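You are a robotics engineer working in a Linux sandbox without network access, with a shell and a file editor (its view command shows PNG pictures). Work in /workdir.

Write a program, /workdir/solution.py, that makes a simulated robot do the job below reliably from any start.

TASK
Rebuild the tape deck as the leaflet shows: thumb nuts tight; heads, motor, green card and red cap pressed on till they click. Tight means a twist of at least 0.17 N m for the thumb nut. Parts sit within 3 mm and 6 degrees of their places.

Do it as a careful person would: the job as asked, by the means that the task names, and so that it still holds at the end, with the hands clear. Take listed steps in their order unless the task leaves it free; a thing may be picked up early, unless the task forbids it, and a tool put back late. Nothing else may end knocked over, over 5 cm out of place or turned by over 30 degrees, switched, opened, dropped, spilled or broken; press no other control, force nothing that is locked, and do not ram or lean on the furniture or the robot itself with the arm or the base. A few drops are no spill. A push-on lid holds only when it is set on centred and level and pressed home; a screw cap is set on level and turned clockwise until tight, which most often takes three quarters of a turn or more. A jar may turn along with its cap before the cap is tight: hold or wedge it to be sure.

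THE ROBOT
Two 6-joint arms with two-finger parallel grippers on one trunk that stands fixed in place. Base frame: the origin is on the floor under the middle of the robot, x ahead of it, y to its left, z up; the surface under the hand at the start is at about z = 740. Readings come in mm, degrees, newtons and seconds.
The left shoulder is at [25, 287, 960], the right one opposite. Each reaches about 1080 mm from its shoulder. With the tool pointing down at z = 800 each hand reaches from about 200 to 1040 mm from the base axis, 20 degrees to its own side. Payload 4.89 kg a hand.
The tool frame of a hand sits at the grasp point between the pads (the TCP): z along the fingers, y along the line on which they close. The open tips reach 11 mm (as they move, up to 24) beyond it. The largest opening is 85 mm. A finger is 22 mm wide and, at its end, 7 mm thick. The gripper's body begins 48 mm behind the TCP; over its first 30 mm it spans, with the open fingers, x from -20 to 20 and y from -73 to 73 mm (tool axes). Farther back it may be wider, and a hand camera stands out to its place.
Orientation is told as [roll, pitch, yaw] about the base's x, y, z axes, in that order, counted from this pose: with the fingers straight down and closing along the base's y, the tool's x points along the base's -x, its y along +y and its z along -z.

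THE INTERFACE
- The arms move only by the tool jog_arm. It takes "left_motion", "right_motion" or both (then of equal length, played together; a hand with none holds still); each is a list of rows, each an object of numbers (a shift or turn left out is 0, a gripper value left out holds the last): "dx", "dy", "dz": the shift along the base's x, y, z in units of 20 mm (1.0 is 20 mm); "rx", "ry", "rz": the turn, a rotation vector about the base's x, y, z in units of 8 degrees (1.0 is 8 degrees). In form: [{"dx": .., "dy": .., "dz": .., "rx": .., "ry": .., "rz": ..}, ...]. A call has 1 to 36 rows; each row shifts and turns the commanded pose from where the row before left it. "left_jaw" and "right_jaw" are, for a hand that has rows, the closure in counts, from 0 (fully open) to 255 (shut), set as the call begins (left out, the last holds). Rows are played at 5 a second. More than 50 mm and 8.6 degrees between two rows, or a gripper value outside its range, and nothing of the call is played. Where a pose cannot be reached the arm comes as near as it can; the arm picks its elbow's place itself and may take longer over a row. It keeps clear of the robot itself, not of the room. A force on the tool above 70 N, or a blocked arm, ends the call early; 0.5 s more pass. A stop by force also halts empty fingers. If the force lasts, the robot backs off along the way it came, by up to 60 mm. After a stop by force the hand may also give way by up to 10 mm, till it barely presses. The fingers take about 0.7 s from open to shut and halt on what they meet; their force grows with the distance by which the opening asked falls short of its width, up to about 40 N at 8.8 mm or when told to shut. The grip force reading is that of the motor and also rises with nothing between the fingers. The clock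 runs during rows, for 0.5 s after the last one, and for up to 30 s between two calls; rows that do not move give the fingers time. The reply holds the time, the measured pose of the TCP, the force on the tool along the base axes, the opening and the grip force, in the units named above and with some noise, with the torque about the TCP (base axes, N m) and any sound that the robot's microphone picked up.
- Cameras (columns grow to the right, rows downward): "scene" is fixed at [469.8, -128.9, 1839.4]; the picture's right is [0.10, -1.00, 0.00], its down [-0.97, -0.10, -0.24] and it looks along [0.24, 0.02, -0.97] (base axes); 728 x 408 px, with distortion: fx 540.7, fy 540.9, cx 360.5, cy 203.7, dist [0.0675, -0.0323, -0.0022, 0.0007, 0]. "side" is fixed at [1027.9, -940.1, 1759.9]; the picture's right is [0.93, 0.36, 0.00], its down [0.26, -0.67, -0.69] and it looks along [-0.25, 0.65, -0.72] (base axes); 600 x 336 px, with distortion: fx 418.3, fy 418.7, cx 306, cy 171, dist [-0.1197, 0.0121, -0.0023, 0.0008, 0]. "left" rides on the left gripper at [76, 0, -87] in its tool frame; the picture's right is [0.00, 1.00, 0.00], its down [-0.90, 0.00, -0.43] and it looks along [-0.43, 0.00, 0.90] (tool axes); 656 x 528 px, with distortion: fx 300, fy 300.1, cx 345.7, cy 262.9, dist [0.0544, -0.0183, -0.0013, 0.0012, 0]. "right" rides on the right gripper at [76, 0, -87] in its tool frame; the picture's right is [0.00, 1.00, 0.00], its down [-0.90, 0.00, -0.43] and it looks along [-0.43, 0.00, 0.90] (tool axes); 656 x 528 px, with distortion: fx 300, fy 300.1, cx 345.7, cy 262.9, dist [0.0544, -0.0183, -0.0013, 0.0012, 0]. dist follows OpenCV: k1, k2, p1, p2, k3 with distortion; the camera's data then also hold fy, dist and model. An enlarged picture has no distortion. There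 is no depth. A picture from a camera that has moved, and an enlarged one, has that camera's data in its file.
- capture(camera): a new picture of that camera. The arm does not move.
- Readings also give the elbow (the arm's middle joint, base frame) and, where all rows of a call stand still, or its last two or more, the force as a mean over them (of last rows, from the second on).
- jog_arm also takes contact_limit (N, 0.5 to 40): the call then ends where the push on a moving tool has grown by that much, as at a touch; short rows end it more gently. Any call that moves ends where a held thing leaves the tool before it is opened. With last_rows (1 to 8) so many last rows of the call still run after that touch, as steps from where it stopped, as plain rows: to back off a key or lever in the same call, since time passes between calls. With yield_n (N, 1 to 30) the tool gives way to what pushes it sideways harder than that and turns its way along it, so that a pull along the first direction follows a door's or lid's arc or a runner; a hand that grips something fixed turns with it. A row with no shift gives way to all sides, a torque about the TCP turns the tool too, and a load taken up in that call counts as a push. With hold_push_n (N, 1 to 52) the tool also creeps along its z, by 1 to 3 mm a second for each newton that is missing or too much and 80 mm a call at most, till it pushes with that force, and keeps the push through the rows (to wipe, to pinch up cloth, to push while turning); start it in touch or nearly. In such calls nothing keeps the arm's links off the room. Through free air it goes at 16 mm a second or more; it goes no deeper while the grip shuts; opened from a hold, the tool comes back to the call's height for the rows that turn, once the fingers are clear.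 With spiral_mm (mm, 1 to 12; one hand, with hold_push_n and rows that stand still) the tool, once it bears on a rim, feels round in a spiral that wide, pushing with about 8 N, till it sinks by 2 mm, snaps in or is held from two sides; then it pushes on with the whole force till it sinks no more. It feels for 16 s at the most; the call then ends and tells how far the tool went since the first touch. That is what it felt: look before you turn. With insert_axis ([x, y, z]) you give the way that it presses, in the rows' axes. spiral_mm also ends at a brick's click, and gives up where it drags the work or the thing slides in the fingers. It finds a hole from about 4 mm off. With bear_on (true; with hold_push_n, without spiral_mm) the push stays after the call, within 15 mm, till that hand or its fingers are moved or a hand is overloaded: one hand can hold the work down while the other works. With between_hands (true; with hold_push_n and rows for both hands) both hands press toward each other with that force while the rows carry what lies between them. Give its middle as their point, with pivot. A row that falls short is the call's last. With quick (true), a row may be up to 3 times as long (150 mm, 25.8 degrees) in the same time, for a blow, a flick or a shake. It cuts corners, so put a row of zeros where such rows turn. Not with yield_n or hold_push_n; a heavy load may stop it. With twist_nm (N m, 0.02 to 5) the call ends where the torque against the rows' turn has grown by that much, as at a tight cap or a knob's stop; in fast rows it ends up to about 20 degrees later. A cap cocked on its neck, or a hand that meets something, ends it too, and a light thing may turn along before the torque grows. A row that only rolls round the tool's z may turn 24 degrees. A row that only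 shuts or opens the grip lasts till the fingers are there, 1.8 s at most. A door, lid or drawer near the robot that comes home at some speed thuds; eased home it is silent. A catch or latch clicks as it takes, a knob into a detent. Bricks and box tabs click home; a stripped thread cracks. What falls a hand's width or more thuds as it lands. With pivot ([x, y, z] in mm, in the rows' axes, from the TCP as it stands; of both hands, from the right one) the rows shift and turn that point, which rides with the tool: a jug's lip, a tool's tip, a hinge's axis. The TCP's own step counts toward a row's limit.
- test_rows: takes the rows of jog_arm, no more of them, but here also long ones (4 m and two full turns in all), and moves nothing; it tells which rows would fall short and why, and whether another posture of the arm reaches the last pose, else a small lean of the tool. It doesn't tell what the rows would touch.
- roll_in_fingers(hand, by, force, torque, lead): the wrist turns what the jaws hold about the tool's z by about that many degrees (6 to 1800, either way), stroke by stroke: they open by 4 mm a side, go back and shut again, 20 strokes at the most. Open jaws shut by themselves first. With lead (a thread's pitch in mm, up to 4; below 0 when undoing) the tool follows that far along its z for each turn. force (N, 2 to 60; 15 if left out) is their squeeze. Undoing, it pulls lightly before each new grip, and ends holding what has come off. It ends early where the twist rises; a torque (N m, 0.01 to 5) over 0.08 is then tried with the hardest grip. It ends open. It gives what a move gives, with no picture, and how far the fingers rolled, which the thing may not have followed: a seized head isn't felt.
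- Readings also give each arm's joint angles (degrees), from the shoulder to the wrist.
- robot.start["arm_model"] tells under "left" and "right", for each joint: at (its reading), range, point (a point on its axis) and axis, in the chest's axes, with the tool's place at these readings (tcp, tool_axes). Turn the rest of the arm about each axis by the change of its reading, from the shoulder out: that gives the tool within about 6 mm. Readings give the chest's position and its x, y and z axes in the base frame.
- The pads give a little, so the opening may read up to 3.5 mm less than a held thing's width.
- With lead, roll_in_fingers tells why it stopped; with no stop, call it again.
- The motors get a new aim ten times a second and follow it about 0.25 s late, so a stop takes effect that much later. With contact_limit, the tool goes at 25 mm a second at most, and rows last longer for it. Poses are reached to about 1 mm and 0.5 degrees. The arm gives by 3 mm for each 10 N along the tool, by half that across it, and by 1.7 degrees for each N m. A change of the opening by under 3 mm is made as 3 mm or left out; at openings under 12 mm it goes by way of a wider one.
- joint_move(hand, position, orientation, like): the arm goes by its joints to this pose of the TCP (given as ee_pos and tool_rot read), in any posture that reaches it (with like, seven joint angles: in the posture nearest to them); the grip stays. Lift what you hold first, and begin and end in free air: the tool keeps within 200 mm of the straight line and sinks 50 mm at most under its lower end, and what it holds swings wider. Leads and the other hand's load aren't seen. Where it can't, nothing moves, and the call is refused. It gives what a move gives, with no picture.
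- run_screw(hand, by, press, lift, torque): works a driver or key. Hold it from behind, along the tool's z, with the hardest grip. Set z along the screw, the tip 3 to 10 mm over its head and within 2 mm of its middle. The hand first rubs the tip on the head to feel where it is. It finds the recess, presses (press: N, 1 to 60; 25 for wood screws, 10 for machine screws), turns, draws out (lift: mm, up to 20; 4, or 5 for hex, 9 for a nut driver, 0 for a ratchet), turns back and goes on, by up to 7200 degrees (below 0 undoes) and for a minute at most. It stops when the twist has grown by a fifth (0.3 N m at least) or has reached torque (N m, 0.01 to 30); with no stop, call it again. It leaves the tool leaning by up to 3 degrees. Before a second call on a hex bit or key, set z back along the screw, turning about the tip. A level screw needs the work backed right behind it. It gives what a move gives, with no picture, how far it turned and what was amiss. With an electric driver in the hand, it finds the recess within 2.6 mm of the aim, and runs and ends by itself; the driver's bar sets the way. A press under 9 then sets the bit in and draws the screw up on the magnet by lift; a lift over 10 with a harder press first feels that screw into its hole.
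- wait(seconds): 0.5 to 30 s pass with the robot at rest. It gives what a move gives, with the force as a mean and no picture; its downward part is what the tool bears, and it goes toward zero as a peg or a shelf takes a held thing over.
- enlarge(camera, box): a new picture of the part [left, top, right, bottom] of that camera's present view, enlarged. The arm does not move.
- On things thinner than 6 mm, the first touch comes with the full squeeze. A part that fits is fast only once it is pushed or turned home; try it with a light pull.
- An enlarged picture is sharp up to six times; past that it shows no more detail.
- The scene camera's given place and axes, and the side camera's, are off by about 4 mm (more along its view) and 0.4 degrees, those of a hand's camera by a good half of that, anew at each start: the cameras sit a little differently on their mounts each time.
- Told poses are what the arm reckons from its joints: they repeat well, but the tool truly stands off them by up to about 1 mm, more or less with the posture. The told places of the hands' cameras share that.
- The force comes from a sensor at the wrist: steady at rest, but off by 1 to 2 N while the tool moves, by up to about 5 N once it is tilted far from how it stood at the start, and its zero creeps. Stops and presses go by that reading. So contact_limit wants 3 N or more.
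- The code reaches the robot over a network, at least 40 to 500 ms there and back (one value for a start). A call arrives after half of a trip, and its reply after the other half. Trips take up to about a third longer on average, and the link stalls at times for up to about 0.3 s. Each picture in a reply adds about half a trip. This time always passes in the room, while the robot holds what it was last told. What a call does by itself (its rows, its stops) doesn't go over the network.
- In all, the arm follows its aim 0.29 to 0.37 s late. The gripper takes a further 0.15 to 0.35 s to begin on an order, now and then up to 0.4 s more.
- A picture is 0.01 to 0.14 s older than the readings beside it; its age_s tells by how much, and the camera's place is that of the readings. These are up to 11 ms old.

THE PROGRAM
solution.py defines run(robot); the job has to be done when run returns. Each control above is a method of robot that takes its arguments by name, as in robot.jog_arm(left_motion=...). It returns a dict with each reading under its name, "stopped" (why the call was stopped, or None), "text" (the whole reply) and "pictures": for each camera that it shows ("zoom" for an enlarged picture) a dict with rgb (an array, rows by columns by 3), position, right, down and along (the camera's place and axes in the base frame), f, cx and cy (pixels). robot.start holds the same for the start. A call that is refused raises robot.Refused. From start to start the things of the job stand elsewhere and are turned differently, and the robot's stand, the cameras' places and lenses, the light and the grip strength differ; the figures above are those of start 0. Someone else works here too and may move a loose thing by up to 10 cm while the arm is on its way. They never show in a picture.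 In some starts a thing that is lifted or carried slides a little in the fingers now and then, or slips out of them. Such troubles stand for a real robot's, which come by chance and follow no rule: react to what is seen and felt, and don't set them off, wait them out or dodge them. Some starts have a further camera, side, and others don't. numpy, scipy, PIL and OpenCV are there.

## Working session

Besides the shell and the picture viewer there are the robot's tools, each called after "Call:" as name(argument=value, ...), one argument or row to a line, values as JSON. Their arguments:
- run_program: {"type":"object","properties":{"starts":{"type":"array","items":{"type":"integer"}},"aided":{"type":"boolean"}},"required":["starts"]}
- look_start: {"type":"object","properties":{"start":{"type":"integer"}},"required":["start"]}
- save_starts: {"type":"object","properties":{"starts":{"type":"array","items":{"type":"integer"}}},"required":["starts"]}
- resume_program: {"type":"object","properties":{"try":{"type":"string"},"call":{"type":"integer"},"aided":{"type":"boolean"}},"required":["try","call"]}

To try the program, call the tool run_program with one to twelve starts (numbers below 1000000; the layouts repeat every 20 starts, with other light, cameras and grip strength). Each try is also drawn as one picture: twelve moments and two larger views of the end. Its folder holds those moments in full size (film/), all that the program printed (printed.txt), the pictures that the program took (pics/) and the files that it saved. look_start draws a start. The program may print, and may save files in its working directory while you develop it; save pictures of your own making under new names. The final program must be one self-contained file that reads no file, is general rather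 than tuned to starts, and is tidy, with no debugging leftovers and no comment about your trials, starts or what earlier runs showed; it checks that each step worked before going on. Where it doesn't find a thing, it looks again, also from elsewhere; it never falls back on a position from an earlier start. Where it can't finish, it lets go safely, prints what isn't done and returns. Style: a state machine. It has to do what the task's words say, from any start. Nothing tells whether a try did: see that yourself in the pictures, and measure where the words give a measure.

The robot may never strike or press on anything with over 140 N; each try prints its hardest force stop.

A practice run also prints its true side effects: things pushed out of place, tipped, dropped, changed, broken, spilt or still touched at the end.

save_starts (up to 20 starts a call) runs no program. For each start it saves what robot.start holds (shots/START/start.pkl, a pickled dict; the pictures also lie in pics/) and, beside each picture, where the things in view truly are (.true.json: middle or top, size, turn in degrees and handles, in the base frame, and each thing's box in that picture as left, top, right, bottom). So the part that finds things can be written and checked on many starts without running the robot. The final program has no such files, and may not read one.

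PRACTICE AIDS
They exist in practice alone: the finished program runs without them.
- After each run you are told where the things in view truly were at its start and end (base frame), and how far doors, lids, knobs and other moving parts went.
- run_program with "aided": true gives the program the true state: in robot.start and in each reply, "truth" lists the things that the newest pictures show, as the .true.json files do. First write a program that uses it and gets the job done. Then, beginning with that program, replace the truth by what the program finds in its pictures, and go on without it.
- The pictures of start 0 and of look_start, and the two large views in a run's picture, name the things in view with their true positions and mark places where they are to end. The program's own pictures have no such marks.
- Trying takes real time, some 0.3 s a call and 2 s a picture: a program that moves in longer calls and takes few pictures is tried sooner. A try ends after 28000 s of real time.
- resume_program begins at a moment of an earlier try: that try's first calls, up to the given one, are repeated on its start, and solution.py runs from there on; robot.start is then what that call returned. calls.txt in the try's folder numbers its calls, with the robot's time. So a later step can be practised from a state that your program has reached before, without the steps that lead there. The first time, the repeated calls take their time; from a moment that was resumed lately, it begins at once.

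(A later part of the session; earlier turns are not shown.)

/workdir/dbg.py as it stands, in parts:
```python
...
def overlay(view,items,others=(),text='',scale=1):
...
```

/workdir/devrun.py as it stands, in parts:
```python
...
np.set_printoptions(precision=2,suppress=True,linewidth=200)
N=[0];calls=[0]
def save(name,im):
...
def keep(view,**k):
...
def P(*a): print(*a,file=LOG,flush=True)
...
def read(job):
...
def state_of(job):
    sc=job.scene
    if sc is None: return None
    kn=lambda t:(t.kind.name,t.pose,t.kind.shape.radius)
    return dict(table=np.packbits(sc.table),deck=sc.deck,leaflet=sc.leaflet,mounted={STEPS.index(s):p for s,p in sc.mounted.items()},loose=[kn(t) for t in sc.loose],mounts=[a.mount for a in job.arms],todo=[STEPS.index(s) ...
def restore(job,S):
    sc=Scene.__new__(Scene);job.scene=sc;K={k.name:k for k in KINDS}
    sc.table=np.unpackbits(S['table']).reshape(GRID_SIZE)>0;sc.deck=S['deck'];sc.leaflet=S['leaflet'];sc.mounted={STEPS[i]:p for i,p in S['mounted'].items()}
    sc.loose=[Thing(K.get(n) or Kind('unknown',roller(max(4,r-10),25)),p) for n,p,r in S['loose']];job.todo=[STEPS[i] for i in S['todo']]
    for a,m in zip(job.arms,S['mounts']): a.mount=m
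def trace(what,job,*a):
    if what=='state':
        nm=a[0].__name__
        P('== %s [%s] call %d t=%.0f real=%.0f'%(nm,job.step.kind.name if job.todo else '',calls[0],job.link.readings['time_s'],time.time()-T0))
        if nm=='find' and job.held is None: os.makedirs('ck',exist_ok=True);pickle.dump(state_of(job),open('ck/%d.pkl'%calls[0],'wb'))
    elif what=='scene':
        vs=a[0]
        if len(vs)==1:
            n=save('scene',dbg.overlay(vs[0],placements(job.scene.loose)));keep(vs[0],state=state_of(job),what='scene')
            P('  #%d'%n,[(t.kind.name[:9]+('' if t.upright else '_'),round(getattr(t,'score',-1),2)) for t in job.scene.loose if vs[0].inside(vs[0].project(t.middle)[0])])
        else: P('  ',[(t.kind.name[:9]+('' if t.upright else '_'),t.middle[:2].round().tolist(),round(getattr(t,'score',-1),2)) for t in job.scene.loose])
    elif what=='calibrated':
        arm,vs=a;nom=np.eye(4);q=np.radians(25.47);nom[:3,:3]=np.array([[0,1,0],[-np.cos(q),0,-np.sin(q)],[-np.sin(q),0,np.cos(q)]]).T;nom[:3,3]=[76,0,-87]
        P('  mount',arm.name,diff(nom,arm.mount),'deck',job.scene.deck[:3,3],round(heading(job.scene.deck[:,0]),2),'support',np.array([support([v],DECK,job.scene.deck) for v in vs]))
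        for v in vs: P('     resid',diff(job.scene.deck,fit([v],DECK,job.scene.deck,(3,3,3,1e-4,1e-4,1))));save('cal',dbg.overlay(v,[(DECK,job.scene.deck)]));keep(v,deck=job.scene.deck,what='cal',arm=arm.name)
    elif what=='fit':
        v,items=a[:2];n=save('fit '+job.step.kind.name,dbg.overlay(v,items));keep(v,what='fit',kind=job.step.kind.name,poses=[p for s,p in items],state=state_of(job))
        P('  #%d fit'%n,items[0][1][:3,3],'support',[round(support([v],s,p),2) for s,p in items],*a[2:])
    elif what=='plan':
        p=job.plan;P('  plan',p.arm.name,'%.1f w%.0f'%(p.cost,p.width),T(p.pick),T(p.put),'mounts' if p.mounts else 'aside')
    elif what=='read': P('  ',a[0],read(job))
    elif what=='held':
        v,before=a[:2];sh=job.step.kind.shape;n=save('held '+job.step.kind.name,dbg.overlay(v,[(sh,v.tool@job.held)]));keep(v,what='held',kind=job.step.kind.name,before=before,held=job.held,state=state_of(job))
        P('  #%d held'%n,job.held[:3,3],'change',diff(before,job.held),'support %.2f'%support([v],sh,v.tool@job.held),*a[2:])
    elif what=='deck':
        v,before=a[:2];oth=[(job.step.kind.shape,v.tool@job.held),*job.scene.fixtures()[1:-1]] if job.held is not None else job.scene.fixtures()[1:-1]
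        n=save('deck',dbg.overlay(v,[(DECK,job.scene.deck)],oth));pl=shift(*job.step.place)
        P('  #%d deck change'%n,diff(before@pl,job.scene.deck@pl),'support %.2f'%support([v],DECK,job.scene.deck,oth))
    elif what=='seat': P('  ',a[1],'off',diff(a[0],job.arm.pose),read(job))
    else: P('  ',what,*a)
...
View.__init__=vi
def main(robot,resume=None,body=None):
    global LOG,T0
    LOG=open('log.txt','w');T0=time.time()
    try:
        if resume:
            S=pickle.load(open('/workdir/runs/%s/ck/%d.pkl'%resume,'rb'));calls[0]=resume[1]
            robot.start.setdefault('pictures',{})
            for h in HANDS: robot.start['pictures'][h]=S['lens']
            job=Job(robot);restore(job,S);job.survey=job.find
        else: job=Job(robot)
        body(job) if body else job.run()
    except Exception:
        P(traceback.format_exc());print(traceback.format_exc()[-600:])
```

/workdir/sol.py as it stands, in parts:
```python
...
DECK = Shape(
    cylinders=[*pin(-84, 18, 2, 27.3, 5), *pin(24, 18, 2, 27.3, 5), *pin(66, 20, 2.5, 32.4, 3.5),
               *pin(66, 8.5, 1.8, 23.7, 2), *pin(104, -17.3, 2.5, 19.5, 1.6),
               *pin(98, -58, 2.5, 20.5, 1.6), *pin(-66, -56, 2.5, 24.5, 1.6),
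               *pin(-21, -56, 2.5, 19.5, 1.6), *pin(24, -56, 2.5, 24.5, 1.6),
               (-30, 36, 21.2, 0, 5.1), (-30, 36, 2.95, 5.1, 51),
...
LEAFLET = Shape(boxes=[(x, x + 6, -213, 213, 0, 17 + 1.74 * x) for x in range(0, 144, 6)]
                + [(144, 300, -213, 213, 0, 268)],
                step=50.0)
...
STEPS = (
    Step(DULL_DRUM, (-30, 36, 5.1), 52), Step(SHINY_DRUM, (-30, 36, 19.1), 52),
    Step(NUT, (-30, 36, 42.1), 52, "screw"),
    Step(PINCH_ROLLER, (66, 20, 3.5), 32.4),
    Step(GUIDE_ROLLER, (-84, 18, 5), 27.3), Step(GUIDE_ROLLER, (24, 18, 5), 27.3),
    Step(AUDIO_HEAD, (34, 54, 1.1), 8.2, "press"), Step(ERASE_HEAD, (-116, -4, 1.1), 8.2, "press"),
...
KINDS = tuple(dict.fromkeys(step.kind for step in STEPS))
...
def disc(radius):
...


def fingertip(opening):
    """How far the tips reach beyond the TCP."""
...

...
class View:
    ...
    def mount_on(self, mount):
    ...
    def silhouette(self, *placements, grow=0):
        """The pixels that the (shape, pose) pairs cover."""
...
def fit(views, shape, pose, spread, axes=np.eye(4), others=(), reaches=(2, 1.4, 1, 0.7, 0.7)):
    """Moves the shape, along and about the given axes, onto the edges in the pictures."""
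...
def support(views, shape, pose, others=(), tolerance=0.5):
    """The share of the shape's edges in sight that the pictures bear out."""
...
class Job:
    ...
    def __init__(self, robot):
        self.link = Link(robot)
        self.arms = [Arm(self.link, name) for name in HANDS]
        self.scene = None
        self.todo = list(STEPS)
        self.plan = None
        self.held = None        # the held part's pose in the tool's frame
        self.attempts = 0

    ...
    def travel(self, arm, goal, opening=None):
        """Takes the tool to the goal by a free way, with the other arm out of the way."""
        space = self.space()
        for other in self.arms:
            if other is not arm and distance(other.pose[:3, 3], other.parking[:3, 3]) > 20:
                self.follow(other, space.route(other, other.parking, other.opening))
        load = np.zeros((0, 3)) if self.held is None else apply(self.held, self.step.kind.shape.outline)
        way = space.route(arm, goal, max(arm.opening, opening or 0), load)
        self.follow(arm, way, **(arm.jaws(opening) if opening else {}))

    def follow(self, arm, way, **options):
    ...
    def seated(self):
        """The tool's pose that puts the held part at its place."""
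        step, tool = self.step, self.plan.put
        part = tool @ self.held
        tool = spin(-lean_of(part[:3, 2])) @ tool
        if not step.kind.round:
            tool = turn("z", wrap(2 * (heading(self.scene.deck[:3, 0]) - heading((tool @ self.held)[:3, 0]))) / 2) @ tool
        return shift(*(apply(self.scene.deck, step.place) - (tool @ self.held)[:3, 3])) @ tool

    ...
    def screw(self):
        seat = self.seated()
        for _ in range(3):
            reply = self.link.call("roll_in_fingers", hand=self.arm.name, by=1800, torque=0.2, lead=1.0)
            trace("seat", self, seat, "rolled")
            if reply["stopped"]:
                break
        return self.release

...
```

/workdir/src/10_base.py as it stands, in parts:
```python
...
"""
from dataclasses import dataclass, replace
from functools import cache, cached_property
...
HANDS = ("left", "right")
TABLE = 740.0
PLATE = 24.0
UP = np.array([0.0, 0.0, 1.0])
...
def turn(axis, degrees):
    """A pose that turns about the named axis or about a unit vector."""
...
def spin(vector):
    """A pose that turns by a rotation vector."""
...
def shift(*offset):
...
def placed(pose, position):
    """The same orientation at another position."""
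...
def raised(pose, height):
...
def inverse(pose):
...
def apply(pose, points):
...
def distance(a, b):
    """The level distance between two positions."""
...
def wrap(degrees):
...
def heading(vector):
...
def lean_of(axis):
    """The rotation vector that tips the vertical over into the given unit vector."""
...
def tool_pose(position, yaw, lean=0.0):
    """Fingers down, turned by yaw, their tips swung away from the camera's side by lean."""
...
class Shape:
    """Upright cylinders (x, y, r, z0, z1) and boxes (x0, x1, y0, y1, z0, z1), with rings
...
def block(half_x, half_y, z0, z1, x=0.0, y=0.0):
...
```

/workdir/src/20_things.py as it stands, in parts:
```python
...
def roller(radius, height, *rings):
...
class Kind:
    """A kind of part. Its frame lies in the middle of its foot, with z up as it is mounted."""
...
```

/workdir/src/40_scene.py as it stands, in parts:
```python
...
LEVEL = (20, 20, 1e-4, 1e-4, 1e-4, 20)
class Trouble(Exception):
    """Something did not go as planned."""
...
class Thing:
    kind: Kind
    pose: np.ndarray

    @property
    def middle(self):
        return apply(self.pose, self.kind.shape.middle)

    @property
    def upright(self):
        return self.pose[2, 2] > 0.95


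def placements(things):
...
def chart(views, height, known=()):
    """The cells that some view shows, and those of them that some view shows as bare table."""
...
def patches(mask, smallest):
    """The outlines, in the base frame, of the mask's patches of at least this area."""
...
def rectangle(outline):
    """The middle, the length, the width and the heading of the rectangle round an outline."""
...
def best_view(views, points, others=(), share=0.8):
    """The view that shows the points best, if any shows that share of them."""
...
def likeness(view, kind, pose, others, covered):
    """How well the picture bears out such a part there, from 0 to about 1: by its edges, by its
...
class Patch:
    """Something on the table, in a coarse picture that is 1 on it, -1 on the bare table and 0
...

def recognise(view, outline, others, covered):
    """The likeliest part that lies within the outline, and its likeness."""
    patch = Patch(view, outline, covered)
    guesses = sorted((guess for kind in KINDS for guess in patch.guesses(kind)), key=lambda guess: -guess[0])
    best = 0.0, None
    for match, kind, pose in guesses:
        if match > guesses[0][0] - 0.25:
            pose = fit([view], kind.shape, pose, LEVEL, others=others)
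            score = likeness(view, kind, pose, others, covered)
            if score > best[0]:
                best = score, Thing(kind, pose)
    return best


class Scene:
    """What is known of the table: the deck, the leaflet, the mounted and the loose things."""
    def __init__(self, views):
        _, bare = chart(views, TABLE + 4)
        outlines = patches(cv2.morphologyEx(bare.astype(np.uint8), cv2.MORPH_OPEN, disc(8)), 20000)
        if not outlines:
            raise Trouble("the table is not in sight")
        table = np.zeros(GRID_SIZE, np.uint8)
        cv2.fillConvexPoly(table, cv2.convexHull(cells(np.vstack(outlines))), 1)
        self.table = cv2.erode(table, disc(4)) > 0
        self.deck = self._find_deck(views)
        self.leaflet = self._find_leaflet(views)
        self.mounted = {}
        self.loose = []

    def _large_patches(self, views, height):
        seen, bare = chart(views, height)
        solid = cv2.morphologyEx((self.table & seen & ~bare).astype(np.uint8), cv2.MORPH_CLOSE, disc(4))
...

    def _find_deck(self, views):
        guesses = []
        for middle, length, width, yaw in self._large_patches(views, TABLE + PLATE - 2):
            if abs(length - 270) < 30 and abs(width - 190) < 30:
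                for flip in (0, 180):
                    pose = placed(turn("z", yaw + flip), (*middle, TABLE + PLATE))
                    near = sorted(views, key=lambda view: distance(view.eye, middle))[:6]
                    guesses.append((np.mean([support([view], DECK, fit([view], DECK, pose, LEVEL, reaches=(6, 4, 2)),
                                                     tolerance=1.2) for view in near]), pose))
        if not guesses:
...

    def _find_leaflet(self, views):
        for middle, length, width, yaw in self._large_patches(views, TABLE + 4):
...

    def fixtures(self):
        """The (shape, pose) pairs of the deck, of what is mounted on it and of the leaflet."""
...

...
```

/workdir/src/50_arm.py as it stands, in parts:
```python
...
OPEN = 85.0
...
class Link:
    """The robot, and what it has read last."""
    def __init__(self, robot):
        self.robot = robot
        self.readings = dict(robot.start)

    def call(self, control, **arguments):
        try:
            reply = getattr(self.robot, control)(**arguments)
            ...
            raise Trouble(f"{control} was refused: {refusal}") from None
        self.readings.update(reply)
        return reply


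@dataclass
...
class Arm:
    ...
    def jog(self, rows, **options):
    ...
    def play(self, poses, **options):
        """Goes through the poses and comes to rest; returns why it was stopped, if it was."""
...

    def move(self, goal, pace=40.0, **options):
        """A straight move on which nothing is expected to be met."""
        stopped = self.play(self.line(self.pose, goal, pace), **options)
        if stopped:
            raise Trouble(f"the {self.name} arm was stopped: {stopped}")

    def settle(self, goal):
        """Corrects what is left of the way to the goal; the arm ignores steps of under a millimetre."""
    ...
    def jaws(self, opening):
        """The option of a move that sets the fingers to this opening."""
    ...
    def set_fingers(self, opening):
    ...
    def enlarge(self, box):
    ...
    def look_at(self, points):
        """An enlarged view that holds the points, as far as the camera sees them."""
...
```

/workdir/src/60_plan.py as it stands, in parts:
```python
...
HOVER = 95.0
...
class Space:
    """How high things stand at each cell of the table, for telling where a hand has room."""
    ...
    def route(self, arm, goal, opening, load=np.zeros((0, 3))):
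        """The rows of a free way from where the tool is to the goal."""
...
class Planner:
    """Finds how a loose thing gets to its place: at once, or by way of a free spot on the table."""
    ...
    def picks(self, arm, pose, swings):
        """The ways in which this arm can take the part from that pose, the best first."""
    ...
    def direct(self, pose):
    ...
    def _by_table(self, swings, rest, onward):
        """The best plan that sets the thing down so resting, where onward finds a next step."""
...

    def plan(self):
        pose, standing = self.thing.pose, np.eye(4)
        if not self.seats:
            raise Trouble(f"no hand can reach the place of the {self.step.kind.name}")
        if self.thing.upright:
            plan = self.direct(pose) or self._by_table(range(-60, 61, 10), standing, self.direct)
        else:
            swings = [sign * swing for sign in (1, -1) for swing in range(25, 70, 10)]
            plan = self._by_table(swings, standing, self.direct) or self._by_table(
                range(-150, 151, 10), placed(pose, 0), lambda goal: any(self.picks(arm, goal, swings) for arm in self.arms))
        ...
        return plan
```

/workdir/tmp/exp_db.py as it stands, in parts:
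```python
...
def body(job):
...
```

View /workdir/tmp/m1.png

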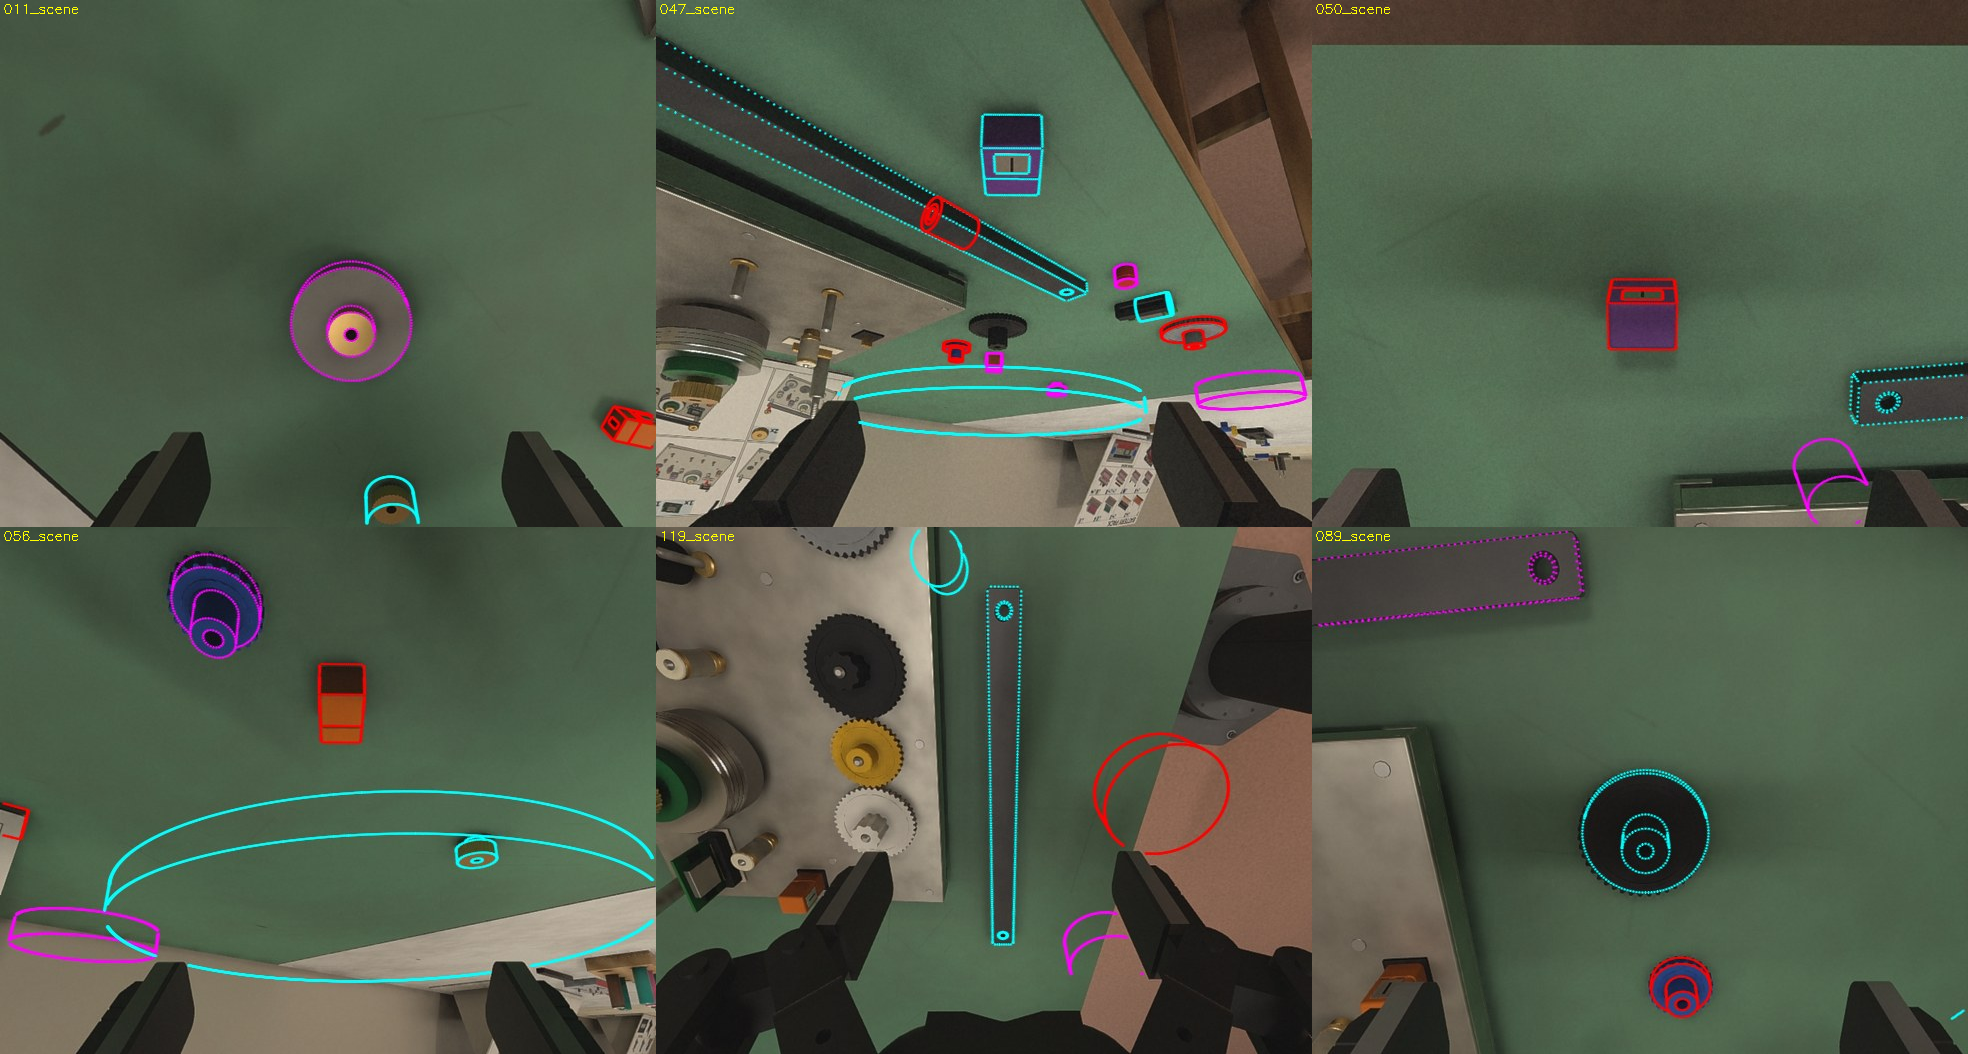

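```bash
cd /workdir && python3 - <<'E'
s=open('src/40_scene.py').read()
s=s.replace('''def recognise(view, outline, others, covered):
    """The likeliest part that lies within the outline, and its likeness."""
    patch = Patch(view, outline, covered)
    guesses = sorted((guess for kind in KINDS for guess in patch.guesses(kind)), key=lambda guess: -guess[0])
    best = 0.0, None
    for match, kind, pose in guesses:
        if match > guesses[0][0] - 0.25:
            pose = fit([view], kind.shape, pose, LEVEL, others=others)
            score = likeness(view, kind, pose, others, covered)
            if score > best[0]:
                best = score, Thing(kind, pose)
    return best
''','''def recognise(view, outline, kinds, others):
    """The likeliest part of these kinds that lies within the outline, if any is likely."""
    covered = view.silhouette((view.gripper, view.tool), *others, grow=3)
    patch = Patch(view, outline, covered)
    guesses = sorted((guess for kind in kinds for guess in patch.guesses(kind)), key=lambda guess: -guess[0])
    things = []
    for match, kind, pose in guesses:
        if match > guesses[0][0] - 0.25:
            pose = fit([view], kind.shape, pose, LEVEL, others=others)
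            things.append(Thing(kind, pose, likeness(view, kind, pose, others, covered)))
    return max((thing for thing in things if thing.likeness > 0.45), key=lambda thing: thing.likeness, default=None)


def unknown_thing(outline):
    middle, length, width, yaw = rectangle(outline)
    return Thing(Kind("unknown thing", Shape(boxes=[block(length / 2, width / 2, 0, 25)], step=5.0)),
                 placed(turn("z", yaw), (*middle, TABLE)))
''')
s=s.replace('''    kind: Kind
    pose: np.ndarray

''','''    kind: Kind
    pose: np.ndarray
    likeness: float = 0.0

''')
s=s.replace("cv2.erode(table, disc(4)) > 0","cv2.erode(table, disc(9)) > 0")
s=s.replace('''        self.deck = self._find_deck(views)
        self.leaflet = self._find_leaflet(views)
        self.mounted = {}
        self.loose = []
''','''        self.mounted = {}
        self.loose = []
        self.deck = self.find_deck(views)
        self.leaflet = self._find_leaflet(views)
''')
a=s.index("    def _find_deck");b=s.index("    def _find_leaflet")
s=s[:a]+'''    def find_deck(self, views):
        """The deck's pose, wherever it stands in these views."""
        guesses = []
        for middle, length, width, yaw in self._large_patches(views, TABLE + PLATE - 2):
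            if abs(length - 270) < 35 and abs(width - 190) < 35:
                near = sorted(views, key=lambda view: distance(view.eye, middle))[:6]
                for flip in (0, 180):
                    pose = placed(turn("z", yaw + flip), (*middle, TABLE + PLATE))
                    for view in near:
                        found = fit([view], DECK, pose, LEVEL, reaches=(8, 6, 4, 2))
                        guesses.append((support([view], DECK, found, self.on_deck(found), 1.2), pose, found))
        if not guesses:
            raise Trouble("the chassis is not in sight")
        pose = max(guesses, key=lambda guess: sum(other[0] for other in guesses if other[1] is guess[1]))[1]
        return fit(sorted(views, key=lambda view: distance(view.eye, pose[:3, 3]))[:6], DECK, pose, LEVEL,
                   reaches=(8, 6, 4, 3, 2))

'''+s[b:]
a=s.index("    def fixtures")
s=s[:a]+'''    def on_deck(self, deck):
        """The (shape, pose) pairs of the mounted parts, for this pose of the deck."""
        return [(step.kind.shape, deck @ shift(*step.place)) for step in self.mounted]

    def fixtures(self):
        """The (shape, pose) pairs of the deck, of what is mounted on it and of the leaflet."""
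        return [(DECK, self.deck), *self.on_deck(self.deck), (LEAFLET, self.leaflet)]

    def notice(self, views, spot=(0, 0), reach=np.inf):
        """Renews the loose things within reach of the spot, as far as these views show them."""
        deck = self.fixtures()[:-1]
        kinds = dict.fromkeys(step.kind for step in STEPS if step not in self.mounted)
        self.loose = [thing for thing in self.loose if distance(thing.middle, spot) > reach
                      or not best_view(views, apply(thing.pose, thing.kind.shape.outline), deck)]
        for _ in range(3):
            known = placements(self.loose)
            seen, bare = chart(views, TABLE + 8, self.fixtures() + known)
            solid = cv2.morphologyEx((self.table & seen & ~bare).astype(np.uint8), cv2.MORPH_CLOSE, disc(2))
            unknown = []
            for outline in patches(cv2.morphologyEx(solid, cv2.MORPH_OPEN, disc(3)), 50):
                middle = outline.mean(0)
                border = np.c_[middle + 1.2 * (outline - middle), np.full(len(outline), TABLE + 8)]
                view = best_view(views, border[::len(border) // 12], deck, 0.5)
                if view and distance(middle, spot) < reach:
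                    near = [pair for pair in known if distance(pair[1][:3, 3], middle) < pair[0].radius + 80]
                    thing = recognise(view, outline, kinds, deck + near)
                    (self.loose if thing else unknown).append(thing or unknown_thing(outline))
            if len(self.loose) == len(known):
                break
        self.loose += unknown

    def refit_deck(self, view, others):
        """Corrects the deck's pose by a close view; tells whether the view bears it out."""
        others = self.on_deck(self.deck) + others
        for reaches in ((2, 1.4, 1, 0.7, 0.7), (8, 6, 4, 3, 2, 1.4, 1, 0.7)):
            deck = fit([view], DECK, self.deck, (5, 5, 0.05, 1e-4, 1e-4, 1), others=others, reaches=reaches)
            if support([view], DECK, deck, others) > 0.5:
                self.deck = deck
                return True
        return False

    def rise(self, view, step):
        """How far above its place the view shows a step's part on its pin; None if it is not there."""
        shape, place, others = step.kind.shape, self.deck @ shift(*step.place), self.fixtures()[:-1]
        poses = [fit([view], shape, raised(place, height), (0.2, 0.2, 3, 1e-4, 1e-4, 3), others=others)
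                 for height in np.arange(0, step.pin_top - step.place[2] + 2, 3.5)]
        supports = [support([view], shape, pose, others) for pose in poses]
        best = int(np.argmax(np.add(supports, 0.1 * (np.arange(len(poses)) == 0))))
        trace("rise", view, step, poses, supports, best, others)
        return poses[best][2, 3] - place[2, 3] if supports[best] > 0.25 else None
'''
s=s.replace("        self.mounted = {}\n","        self.mounted = []\n")
open('src/40_scene.py','w').write(s)

s=open('src/50_arm.py').read()
s=s.replace('''        self.readings = dict(robot.start)

''','''        self.readings = dict(robot.start)
        self.clicked = False

''')
s=s.replace('''        self.readings.update(reply)
''','''        self.readings.update(reply)
        self.clicked |= any(line.startswith("heard") and ("snap" in line or "click" in line)
                            for line in reply["text"].splitlines())
''')
open('src/50_arm.py','w').write(s)

s=open('src/60_plan.py').read()
a=s.index("    def plan(self):")
s=s[:a]+'''    def plan(self):
        """The next move of the thing, or None if no hand can take it where it lies."""
        pose, standing = self.thing.pose, np.eye(4)
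        if self.thing.upright:
            return self.direct(pose) or self._by_table(range(-60, 61, 10), standing, self.direct)
        swings = [sign * swing for sign in (1, -1) for swing in range(25, 70, 10)]
        return self._by_table(swings, standing, self.direct) or self._by_table(
            range(-150, 151, 10), placed(pose, 0), lambda goal: any(self.picks(arm, goal, swings) for arm in self.arms))
'''
open('src/60_plan.py','w').write(s)
E
cat > src/70_job.py <<'E'

# ---------------------------------------------------------------- the job

SURVEY = ((500, 330, 0), (780, 330, 0), (790, 420, 20), (690, 40, 0), (500, 40, 0))
SURVEY_HEIGHT = 1080
SURVEY_BOXES = ((0, 0, 370, 298), (286, 0, 656, 298))
SETBACKS = 10           # allowed for one step
TIGHT = 0.17            # N m


def around(point, reach):
    return point + reach * np.array([[1, 1, 0], [1, -1, 0], [-1, 1, 0], [-1, -1, 0]])


class Job:
    """The state machine. Each state is a method that returns the next one; trouble in any state
    leads to recover."""

    def __init__(self, robot):
        self.link = Link(robot)
        self.arms = [Arm(self.link, name) for name in HANDS]
        self.scene = None
        self.todo = list(STEPS)
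        self.plan = None
        self.held = None        # the held part's pose in the tool's frame
        self.leads = []         # (spot, reach) pairs where a missing part may be
        self.setbacks = []

    def run(self):
        state = self.survey
        while state:
            trace("state", self, state)
            try:
                state = state()
            except Trouble as trouble:
                trace("trouble", self, trouble)
                self.setbacks.append(str(trouble))
                state = self.recover if len(self.setbacks) < SETBACKS else self.give_up

    @property
    def step(self):
        return self.todo[0]

    @property
    def arm(self):
        return self.plan.arm

    # ------------------------------------------------------------ getting about and looking

    def space(self):
        return Space(self.scene.fixtures() + placements(self.scene.loose) if self.scene else [])

    def travel(self, arm, goal, opening=None):
        """Takes the tool to the goal by a free way, with the other arm out of the way."""
        space = self.space()
        for other in self.arms:
            if other is not arm and distance(other.pose[:3, 3], other.parking[:3, 3]) > 20:
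                other.follow(space.route(other, other.parking, other.opening))
        load = np.zeros((0, 3)) if self.held is None else apply(self.held, self.step.kind.shape.outline)
        way = space.route(arm, goal, max(arm.opening, opening or 0), load)
        arm.follow(way, **(arm.jaws(opening) if opening else {}))

    def look_down(self, spot, reach, arms, twist=0):
        """A view of the table within reach of the spot, from as steeply above as a hand gets."""
        spot, space, options = np.array([*spot[:2], TABLE]), self.space(), []
        for arm, lean, aside in product(arms, (0, -15, 15, -30, 30, 45), (0, 40, -40, 140, -140)):
            pose = tool_pose(spot, heading(spot - arm.base) + twist + aside, lean) @ shift(0, 0, -100 - reach)
            room = space.room(arm, pose, OPEN)
            if room and room[2] > 20:
                options.append((abs(lean) + max(lean, 0) + abs(aside) / 10
                                + distance(arm.pose[:3, 3], spot) / 50, arm, pose))
        if not options:
            raise Trouble("no camera gets over the spot")
        _, arm, pose = min(options, key=lambda option: option[0])
        self.travel(arm, pose, OPEN if self.held is None else None)
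        return arm.look_at(around(spot, reach))

    def calibrate(self, arm):
        middle, space, views = self.scene.deck[:3, 3], self.space(), []
        for twist, height in ((0, 150), (90, 260), (150, 150), (-90, 260), (-150, 150)):
            pose = tool_pose(middle + height * UP, heading(middle - arm.base) + 10 * arm.side + twist)
            nearer = (arm.base - middle) * (1, 1, 0) / distance(arm.base, middle)
            for back in range(0, 160, 20):
                room = space.room(arm, shift(*back * nearer) @ pose, OPEN)
                if room and room[2] > 20 and room[0].stretch < 800:
                    self.travel(arm, shift(*back * nearer) @ pose)
                    views.append(arm.look_at(apply(self.scene.deck, DECK.outline)))
                    break
        arm.mount, self.scene.deck = calibrate(views, arm.mount, self.scene.deck)
        trace("calibrated", self, arm, views)

    # ------------------------------------------------------------ the part in the hand

    def gripping(self):
        return -3.5 < self.arm.opening - self.plan.width < 2

    def measure_held(self, view):
        """Finds how the part sits between the pads, where it may have slid and tipped."""
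        shape, tool = self.step.kind.shape, view.tool
        before = self.held
        self.held = inverse(tool) @ fit([view], shape, tool @ self.held, (2, 1, 0.2, 0.2, 1, 0.5), tool)
        trace("held", self, view, before)

    def look_at_held(self):
        shape = self.step.kind.shape
        self.measure_held(self.arm.look_at(around(apply(self.arm.pose @ self.held, shape.middle), shape.radius + 3)))

    def seated(self):
        """The tool's pose that puts the held part at its place."""
        step, tool = self.step, self.plan.put
        tool = spin(-lean_of((tool @ self.held)[:3, 2])) @ tool
        if not step.kind.round:
            skew = heading(self.scene.deck[:3, 0]) - heading((tool @ self.held)[:3, 0])
            tool = turn("z", wrap(2 * skew) / 2) @ tool
        return shift(*(apply(self.scene.deck, step.place) - (tool @ self.held)[:3, 3])) @ tool

    def gap(self):
        """How far the held part is above its place."""
        return (self.arm.pose @ self.held)[2, 3] - apply(self.scene.deck, self.step.place)[2]

    def let_go(self, rise):
        self.arm.set_fingers(max(self.arm.opening, self.plan.width + 7))
        self.held = None
        self.arm.move(raised(self.arm.pose, rise), 20)

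    # ------------------------------------------------------------ states: finding

    def survey(self):
        """Looks over the whole table with both hands."""
        views = {arm: [] for arm in self.arms}
        for arm, (x, y, lean) in product(self.arms, SURVEY):
            self.travel(arm, tool_pose((x, y * arm.side, SURVEY_HEIGHT), 0, lean), OPEN)
            views[arm] += [arm.enlarge(box) for box in SURVEY_BOXES]
        every = [view for arm in self.arms for view in views[arm]]
        if self.scene:
            self.scene.deck = self.scene.find_deck(every)
        else:
            self.scene = Scene(every)
            for arm in reversed(self.arms):
                self.calibrate(arm)
                for view in views[arm]:
                    view.mount_on(arm.mount)
        self.scene.loose = []
        self.scene.notice(every)
        self.leads = [(thing.middle, 50) for thing in self.scene.loose if thing.likeness < 0.6]
        trace("scene", self, every)
        return self.choose

    def choose(self):
        """Picks the part for the next step and plans its move."""
        if not self.todo:
            return self.finish
        place = apply(self.scene.deck, self.step.place)
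        things = [thing for thing in self.scene.loose if thing.kind is self.step.kind]
        for thing in sorted(things, key=lambda thing: distance(thing.middle, place) - 1000 * thing.likeness):
            self.plan = Planner(self.scene, self.arms, thing, self.step).plan()
            if self.plan:
                return self.approach
        return self.search

    def search(self):
        """Follows the next lead to a missing part; when there is none, surveys anew."""
        if not self.leads:
            raise Trouble(f"there is no {self.step.kind.name} that a hand can take")
        spot, reach = self.leads.pop()
        view = self.look_down(spot, reach + 30, self.arms)
        self.scene.notice([view], spot, reach)
        trace("scene", self, [view])
        return self.choose

    def approach(self):
        """Goes over the part and makes sure of it from close by."""
        thing, arm = self.plan.thing, self.arm
        self.travel(arm, raised(self.plan.pick, HOVER), OPEN)
        view = arm.look_at(around(thing.middle, thing.kind.shape.radius + 35))
        self.scene.loose.remove(thing)
        self.scene.notice([view], thing.middle, 30)
        trace("scene", self, [view])
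        for found in self.scene.loose:
            if found.kind is thing.kind and distance(found.middle, thing.middle) < 30:
                self.plan = Planner(self.scene, self.arms, found, self.step).plan()
                return self.pick if self.plan else self.choose
        self.leads.append((thing.middle, 130))
        return self.search

    def find_deck(self):
        """Looks for the deck all round where it stood."""
        views = [self.look_down(self.scene.deck[:3, 3], 200, [self.arm], twist) for twist in (0, 100, -100)]
        self.scene.deck = self.scene.find_deck(views)
        trace("found deck", self, self.scene.deck[:3, 3])
        return self.aim

    # ------------------------------------------------------------ states: handling

    def pick(self):
        plan, arm = self.plan, self.arm
        trace("plan", self)
        self.travel(arm, raised(plan.pick, HOVER), plan.opening)
        self.scene.loose.remove(plan.thing)
        self.leads.append((plan.thing.middle, 130))
        arm.move(raised(plan.pick, 36))
        arm.move(plan.pick, 5, contact_limit=6)
        arm.jog([{}], **arm.jaws(0))
        trace("read", self, "gripped")
        if not self.gripping():
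            raise Trouble(f"the fingers missed the {plan.thing.kind.name}")
        self.leads.pop()
        self.held = inverse(arm.pose) @ plan.thing.pose
        arm.move(raised(plan.pick, HOVER), 20)
        trace("read", self, "lifted")
        self.look_at_held()
        return self.aim if plan.mounts else self.set_aside

    def set_aside(self):
        """Sets the part down on the table, to take it again in a better way."""
        plan, arm = self.plan, self.arm
        goal = plan.put @ inverse(plan.pick) @ plan.thing.pose
        self.travel(arm, raised(plan.put, HOVER))
        self.look_at_held()
        put = goal @ inverse(self.held)
        arm.move(raised(put, 15), 20)
        arm.play(arm.line(arm.pose, raised(put, -4), 4), contact_limit=4)
        trace("read", self, "put")
        self.scene.loose.append(Thing(self.step.kind, goal, 1.0))
        self.let_go(HOVER)
        return self.choose

    def aim(self):
        """Holds the part over its place and measures both in one picture."""
        arm, step = self.arm, self.step
        self.travel(arm, raised(self.seated(), step.hover))
        part = step.kind.shape, arm.pose @ self.held
        view = arm.look_at(np.vstack([around(apply(self.scene.deck, step.place), 45), apply(part[1], part[0].outline)]))
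        if not self.gripping():
            raise Trouble(f"the {step.kind.name} slipped")
        self.measure_held(view)
        before = self.scene.deck
        found = self.scene.refit_deck(view, [part])
        trace("deck", self, view, before)
        if not found:
            self.setbacks.append("the chassis has moved")
            return self.find_deck if len(self.setbacks) < SETBACKS else self.give_up
        return self.lower

    def lower(self):
        """Sets the part on its pin; if it bears on the pin's end, feels round for the hole."""
        arm, step, seat = self.arm, self.step, self.seated()
        length = step.pin_top - step.place[2]
        started = {"press": 3.5, "screw": 8}.get(step.fastening, 2.5)
        entry = raised(seat, length + 5)
        arm.move(entry, 20)
        arm.settle(entry)
        trace("seat", self, seat, "entry")
        self.link.clicked = False
        arm.play(arm.line(arm.pose, raised(seat, -2.5), 4), contact_limit=8)
        trace("seat", self, seat, "lowered")
        for _ in range(2):
            if self.gap() > started and not self.link.clicked:
                arm.jog([{}, {}], hold_push_n=12, spiral_mm=3)
                trace("seat", self, seat, "spiral")
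        if self.gap() > max(started, length / 2) and not self.link.clicked or not self.gripping():
            raise Trouble(f"the {step.kind.name} does not go on")
        return {"press": self.press, "screw": self.screw}.get(step.fastening, self.release)

    def press(self):
        """Presses harder and harder, till the part clicks."""
        for force in (18, 30, 40):
            if not self.link.clicked:
                self.arm.jog([{}] * 8, hold_push_n=force)
                trace("seat", self, self.seated(), "pushed")
        return self.release

    def screw(self):
        """Runs the nut down till the twist rises, and nips it up."""
        arm, seat = self.arm, self.seated()
        for _ in range(5):
            reply = self.link.call("roll_in_fingers", hand=arm.name, by=1800, torque=1.15 * TIGHT, lead=1.0)
            trace("seat", self, seat, "rolled")
            if reply["stopped"]:
                break
        arm.jog([{"rz": 2.0}, {}])
        arm.jog([{}], **arm.jaws(0))
        arm.jog([{"rz": -0.25}] * 8, twist_nm=1.45 * TIGHT)
        trace("seat", self, seat, "nipped")
        return self.release

    def release(self):
        self.let_go(self.step.hover)
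        return self.check

    def check(self):
        """Looks whether the part sits at its place, and goes on to the next step if so."""
        step, scene = self.step, self.scene
        place = scene.deck @ shift(*step.place)
        view = self.arm.look_at(around(apply(place, step.kind.shape.middle), max(45, step.kind.shape.radius + 5)))
        before = scene.deck
        scene.refit_deck(view, [(step.kind.shape, place)])
        trace("deck", self, view, before)
        rise = scene.rise(view, step)
        if step.fastening == "press" and not self.link.clicked:
            trace("NOCLICK", self)
            return self.push
        if rise is None or rise > 2.5:
            trace("DOUBT", self, rise)
        scene.mounted.append(self.todo.pop(0))
        self.setbacks = []
        return self.choose

    def push(self):
        """Presses a part home with the shut fingertips on its top."""
        arm, step = self.arm, self.step
        top = apply(self.scene.deck, step.place) + UP * (step.kind.shape.outline[:, 2].max() + fingertip(0))
        top = tool_pose(top, heading(-arm.pose[:3, 0]))
        arm.move(raised(top, 14), 20, **arm.jaws(0))
        arm.play(arm.line(arm.pose, raised(top, -2), 4), contact_limit=6)
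        for force in (30, 52):
            if not self.link.clicked:
                arm.jog([{}] * 10, hold_push_n=force)
                trace("seat", self, top, "pushed top")
        arm.move(raised(top, 40), 20)
        arm.set_fingers(OPEN)
        if not self.link.clicked:
            raise Trouble(f"the {step.kind.name} does not click")
        return self.check

    # ------------------------------------------------------------ states: ending and mending

    def recover(self):
        """Gets the hands clear, and takes the job up again from what is known."""
        if self.held is not None and not self.gripping():
            self.held = None
            self.leads.append((self.arm.pose[:3, 3], 130))
        for arm in self.arms:
            rise = TABLE + 150 - arm.pose[2, 3]
            if rise > 0:
                if self.held is None:
                    arm.set_fingers(max(arm.opening, self.plan.opening))
                arm.move(raised(arm.pose, rise), 20)
        if self.held is None:
            return self.search if self.leads else self.survey
        if len(self.setbacks) % 3 == 0:
            self.plan = replace(self.plan, put=self.plan.pick, mounts=False)
        return self.aim if self.plan.mounts else self.set_aside

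    def finish(self):
        for arm in self.arms:
            self.travel(arm, arm.parking, OPEN)
        print("The tape deck is rebuilt.")

    def give_up(self):
        """Sets down what is held, and tells what is not done."""
        if self.held is not None and self.gripping():
            self.plan = replace(self.plan, put=self.plan.pick, mounts=False)
            with suppress(Trouble):
                self.arm.move(raised(self.arm.pose, max(5, TABLE + 150 - self.arm.pose[2, 3])), 20)
                self.set_aside()
        with suppress(Trouble):
            if self.plan:
                self.let_go(HOVER)
        print(f"Stopped, because {self.setbacks[-1]}.")
        print("Not mounted:", ", ".join(step.kind.name for step in self.todo))


def run(robot):
    Job(robot).run()
E
python3 - <<'E'
s=open('/workdir/src/10_base.py').read()
s=s.replace("from dataclasses import","from contextlib import suppress\nfrom dataclasses import")
open('/workdir/src/10_base.py','w').write(s)
s=open('/workdir/src/50_arm.py').read()
s=s.replace('''    def move(self, goal, pace=40.0, **options):
        """A straight move on which nothing is expected to be met."""
        stopped = self.play(self.line(self.pose, goal, pace), **options)
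        if stopped:
            raise Trouble(f"the {self.name} arm was stopped: {stopped}")
''','''    def follow(self, poses, **options):
        """Goes a way on which nothing is expected to be met."""
        stopped = self.play(poses, **options)
        if stopped:
            raise Trouble(f"the {self.name} arm was {stopped}")

    def move(self, goal, pace=40.0, **options):
        self.follow(self.line(self.pose, goal, pace), **options)
''')
open('/workdir/src/50_arm.py','w').write(s)
s=open('/workdir/devrun.py').read()
s=s.replace("mounted={STEPS.index(s):p for s,p in sc.mounted.items()},loose=[kn(t) for t in sc.loose]","mounted=[STEPS.index(s) for s in sc.mounted],loose=[kn(t) for t in sc.loose]")
s=s.replace("kn=lambda t:(t.kind.name,t.pose,t.kind.shape.radius)","kn=lambda t:(t.kind.name,t.pose,t.kind.shape.outline.max(0),t.likeness)")
s=s.replace("sc.mounted={STEPS[i]:p for i,p in S['mounted'].items()}","sc.mounted=[STEPS[i] for i in S['mounted']]")
s=s.replace("sc.loose=[Thing(K.get(n) or Kind('unknown',roller(max(4,r-10),25)),p) for n,p,r in S['loose']]","sc.loose=[Thing(K.get(n) or Kind('unknown thing',Shape(boxes=[block(r[0],r[1],0,25)])),p,*l) for n,p,r,*l in S['loose'] if n!='unknown']")
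s=s.replace("getattr(t,'score',-1)","t.likeness").replace("if nm=='find' and","if nm=='choose' and").replace("job.survey=job.find","sv=job.survey\n            def first(): job.survey=sv;return job.choose\n            job.survey=first")
s=s.replace("""def trace(what,job,*a):
""","""def trace(what,job,*a):
    if what=='rise':
        v=job;step,poses,sup,best,oth=a;n=save('rise '+step.kind.name,dbg.overlay(v,[(step.kind.shape,poses[best])],oth));keep(v,what='rise',step=STEPS.index(step),state=state_of(JOB[0]))
        P('  #%d rise'%n,' '.join('%s%.1f:%.2f'%('*'*(i==best),p[2,3]-764-step.place[2],s) for i,(p,s) in enumerate(zip(poses,sup)) if i<4 or i==best));return
    if what=='trouble': P('  TROUBLE',a[0],read(job) if job.plan else '');return
""")
s=s.replace("N=[0];calls=[0]","N=[0];calls=[0];JOB=[None]").replace("        body(job) if body","        JOB[0]=job;job.todo=[s for s in job.todo if STEPS.index(s) not in skip]\n        body(job) if body").replace("resume=None,body=None)","resume=None,body=None,skip=(),after=None)")
s=s.replace("body(job) if body else job.run()","body(job) if body else job.run()\n        if after: after(job)\n        P('END real=%.0f wall=%s'%(time.time()-T0,time.strftime('%H:%M:%S')))")
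s=s.replace("LOG=open('log.txt','w');T0=time.time()","LOG=open('log.txt','w');T0=time.time();P('wall',time.strftime('%H:%M:%S'))")
s=s.replace("""if job.held is not None else job.scene.fixtures()[1:-1]
""","""if job.held is not None else job.scene.fixtures()[1:-1]+[(job.step.kind.shape,job.scene.deck@shift(*job.step.place))]
""")
open('/workdir/devrun.py','w').write(s)
E
sh build.sh; cat tmp/sv.py; cat tmp/mos.py | head -20
```

```text
import sys,time;sys.path.insert(0,'/workdir/tmp')
from mos import *
np.set_printoptions(precision=1,suppress=True,linewidth=200)
for s in map(int,sys.argv[1:]):
    V,th=views(s);t0=time.time()
    sc=Scene(V);t1=time.time();sc.notice(V)
    print(s,'deck',sc.deck[:3,3],round(heading(sc.deck[:,0]),1),th[0]['centre'],th[0]['yaw'],'leaf',sc.leaflet[:3,3],round(heading(sc.leaflet[:,0]),1),'t %.1f %.1f'%(t1-t0,time.time()-t1),len(sc.loose))
    out=[]
    for t in sc.loose:
        q=min(th,key=lambda q:distance(q['centre'],t.middle));d=distance(q['centre'],t.middle)
        ok=(d<6 and set(t.kind.name.split())&set(q['name'].split())) or (d>20 and t.kind in(NUT,CARD))
        out.append('%s%s %.2f'%(t.kind.name[:7],'' if t.upright else '_',t.score)+('' if ok else ' !!%s %s d%.0f'%(q['name'],t.middle,d)))
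    print('   ','; '.join(sorted(out)))
import pickle,numpy as np,sys
sys.path.insert(0,'/workdir')
from sol import *
from mont import mont
M=np.eye(4);a=np.radians(25.47);M[:3,:3]=np.array([[0,1,0],[-np.cos(a),0,-np.sin(a)],[-np.sin(a),0,np.cos(a)]]).T;M[:3,3]=[76,0,-87]
def views(s):
    L=pickle.load(open(f'/workdir/runs/009_start{s}/log.pkl','rb'));V=[]
    for h,(p,R),o,pic in L['survey']:
        T=np.eye(4);T[:3,:3]=R;T[:3,3]=p;v=View(pic,T,M,o);v.hand=h;V.append(v)
    return V,L['truth']
if __name__=='__main__':
  ims=[]
  for s in map(int,sys.argv[1:]):
    V,th=views(s)
    xs=np.arange(1250,250,-2.);ys=np.arange(750,-750,-2.)
    X,Y=np.meshgrid(xs,ys,indexing='ij');P=np.stack([X,Y,X*0+745],-1)
    best=np.full(X.shape,9.);out=np.zeros(X.shape+(3,),np.float32)
    for v in V:
        px,d=v.project(P);ok=v.inside(px)
        c=np.hypot(X-v.eye[0],Y-v.eye[1])/(v.eye[2]-740)
```

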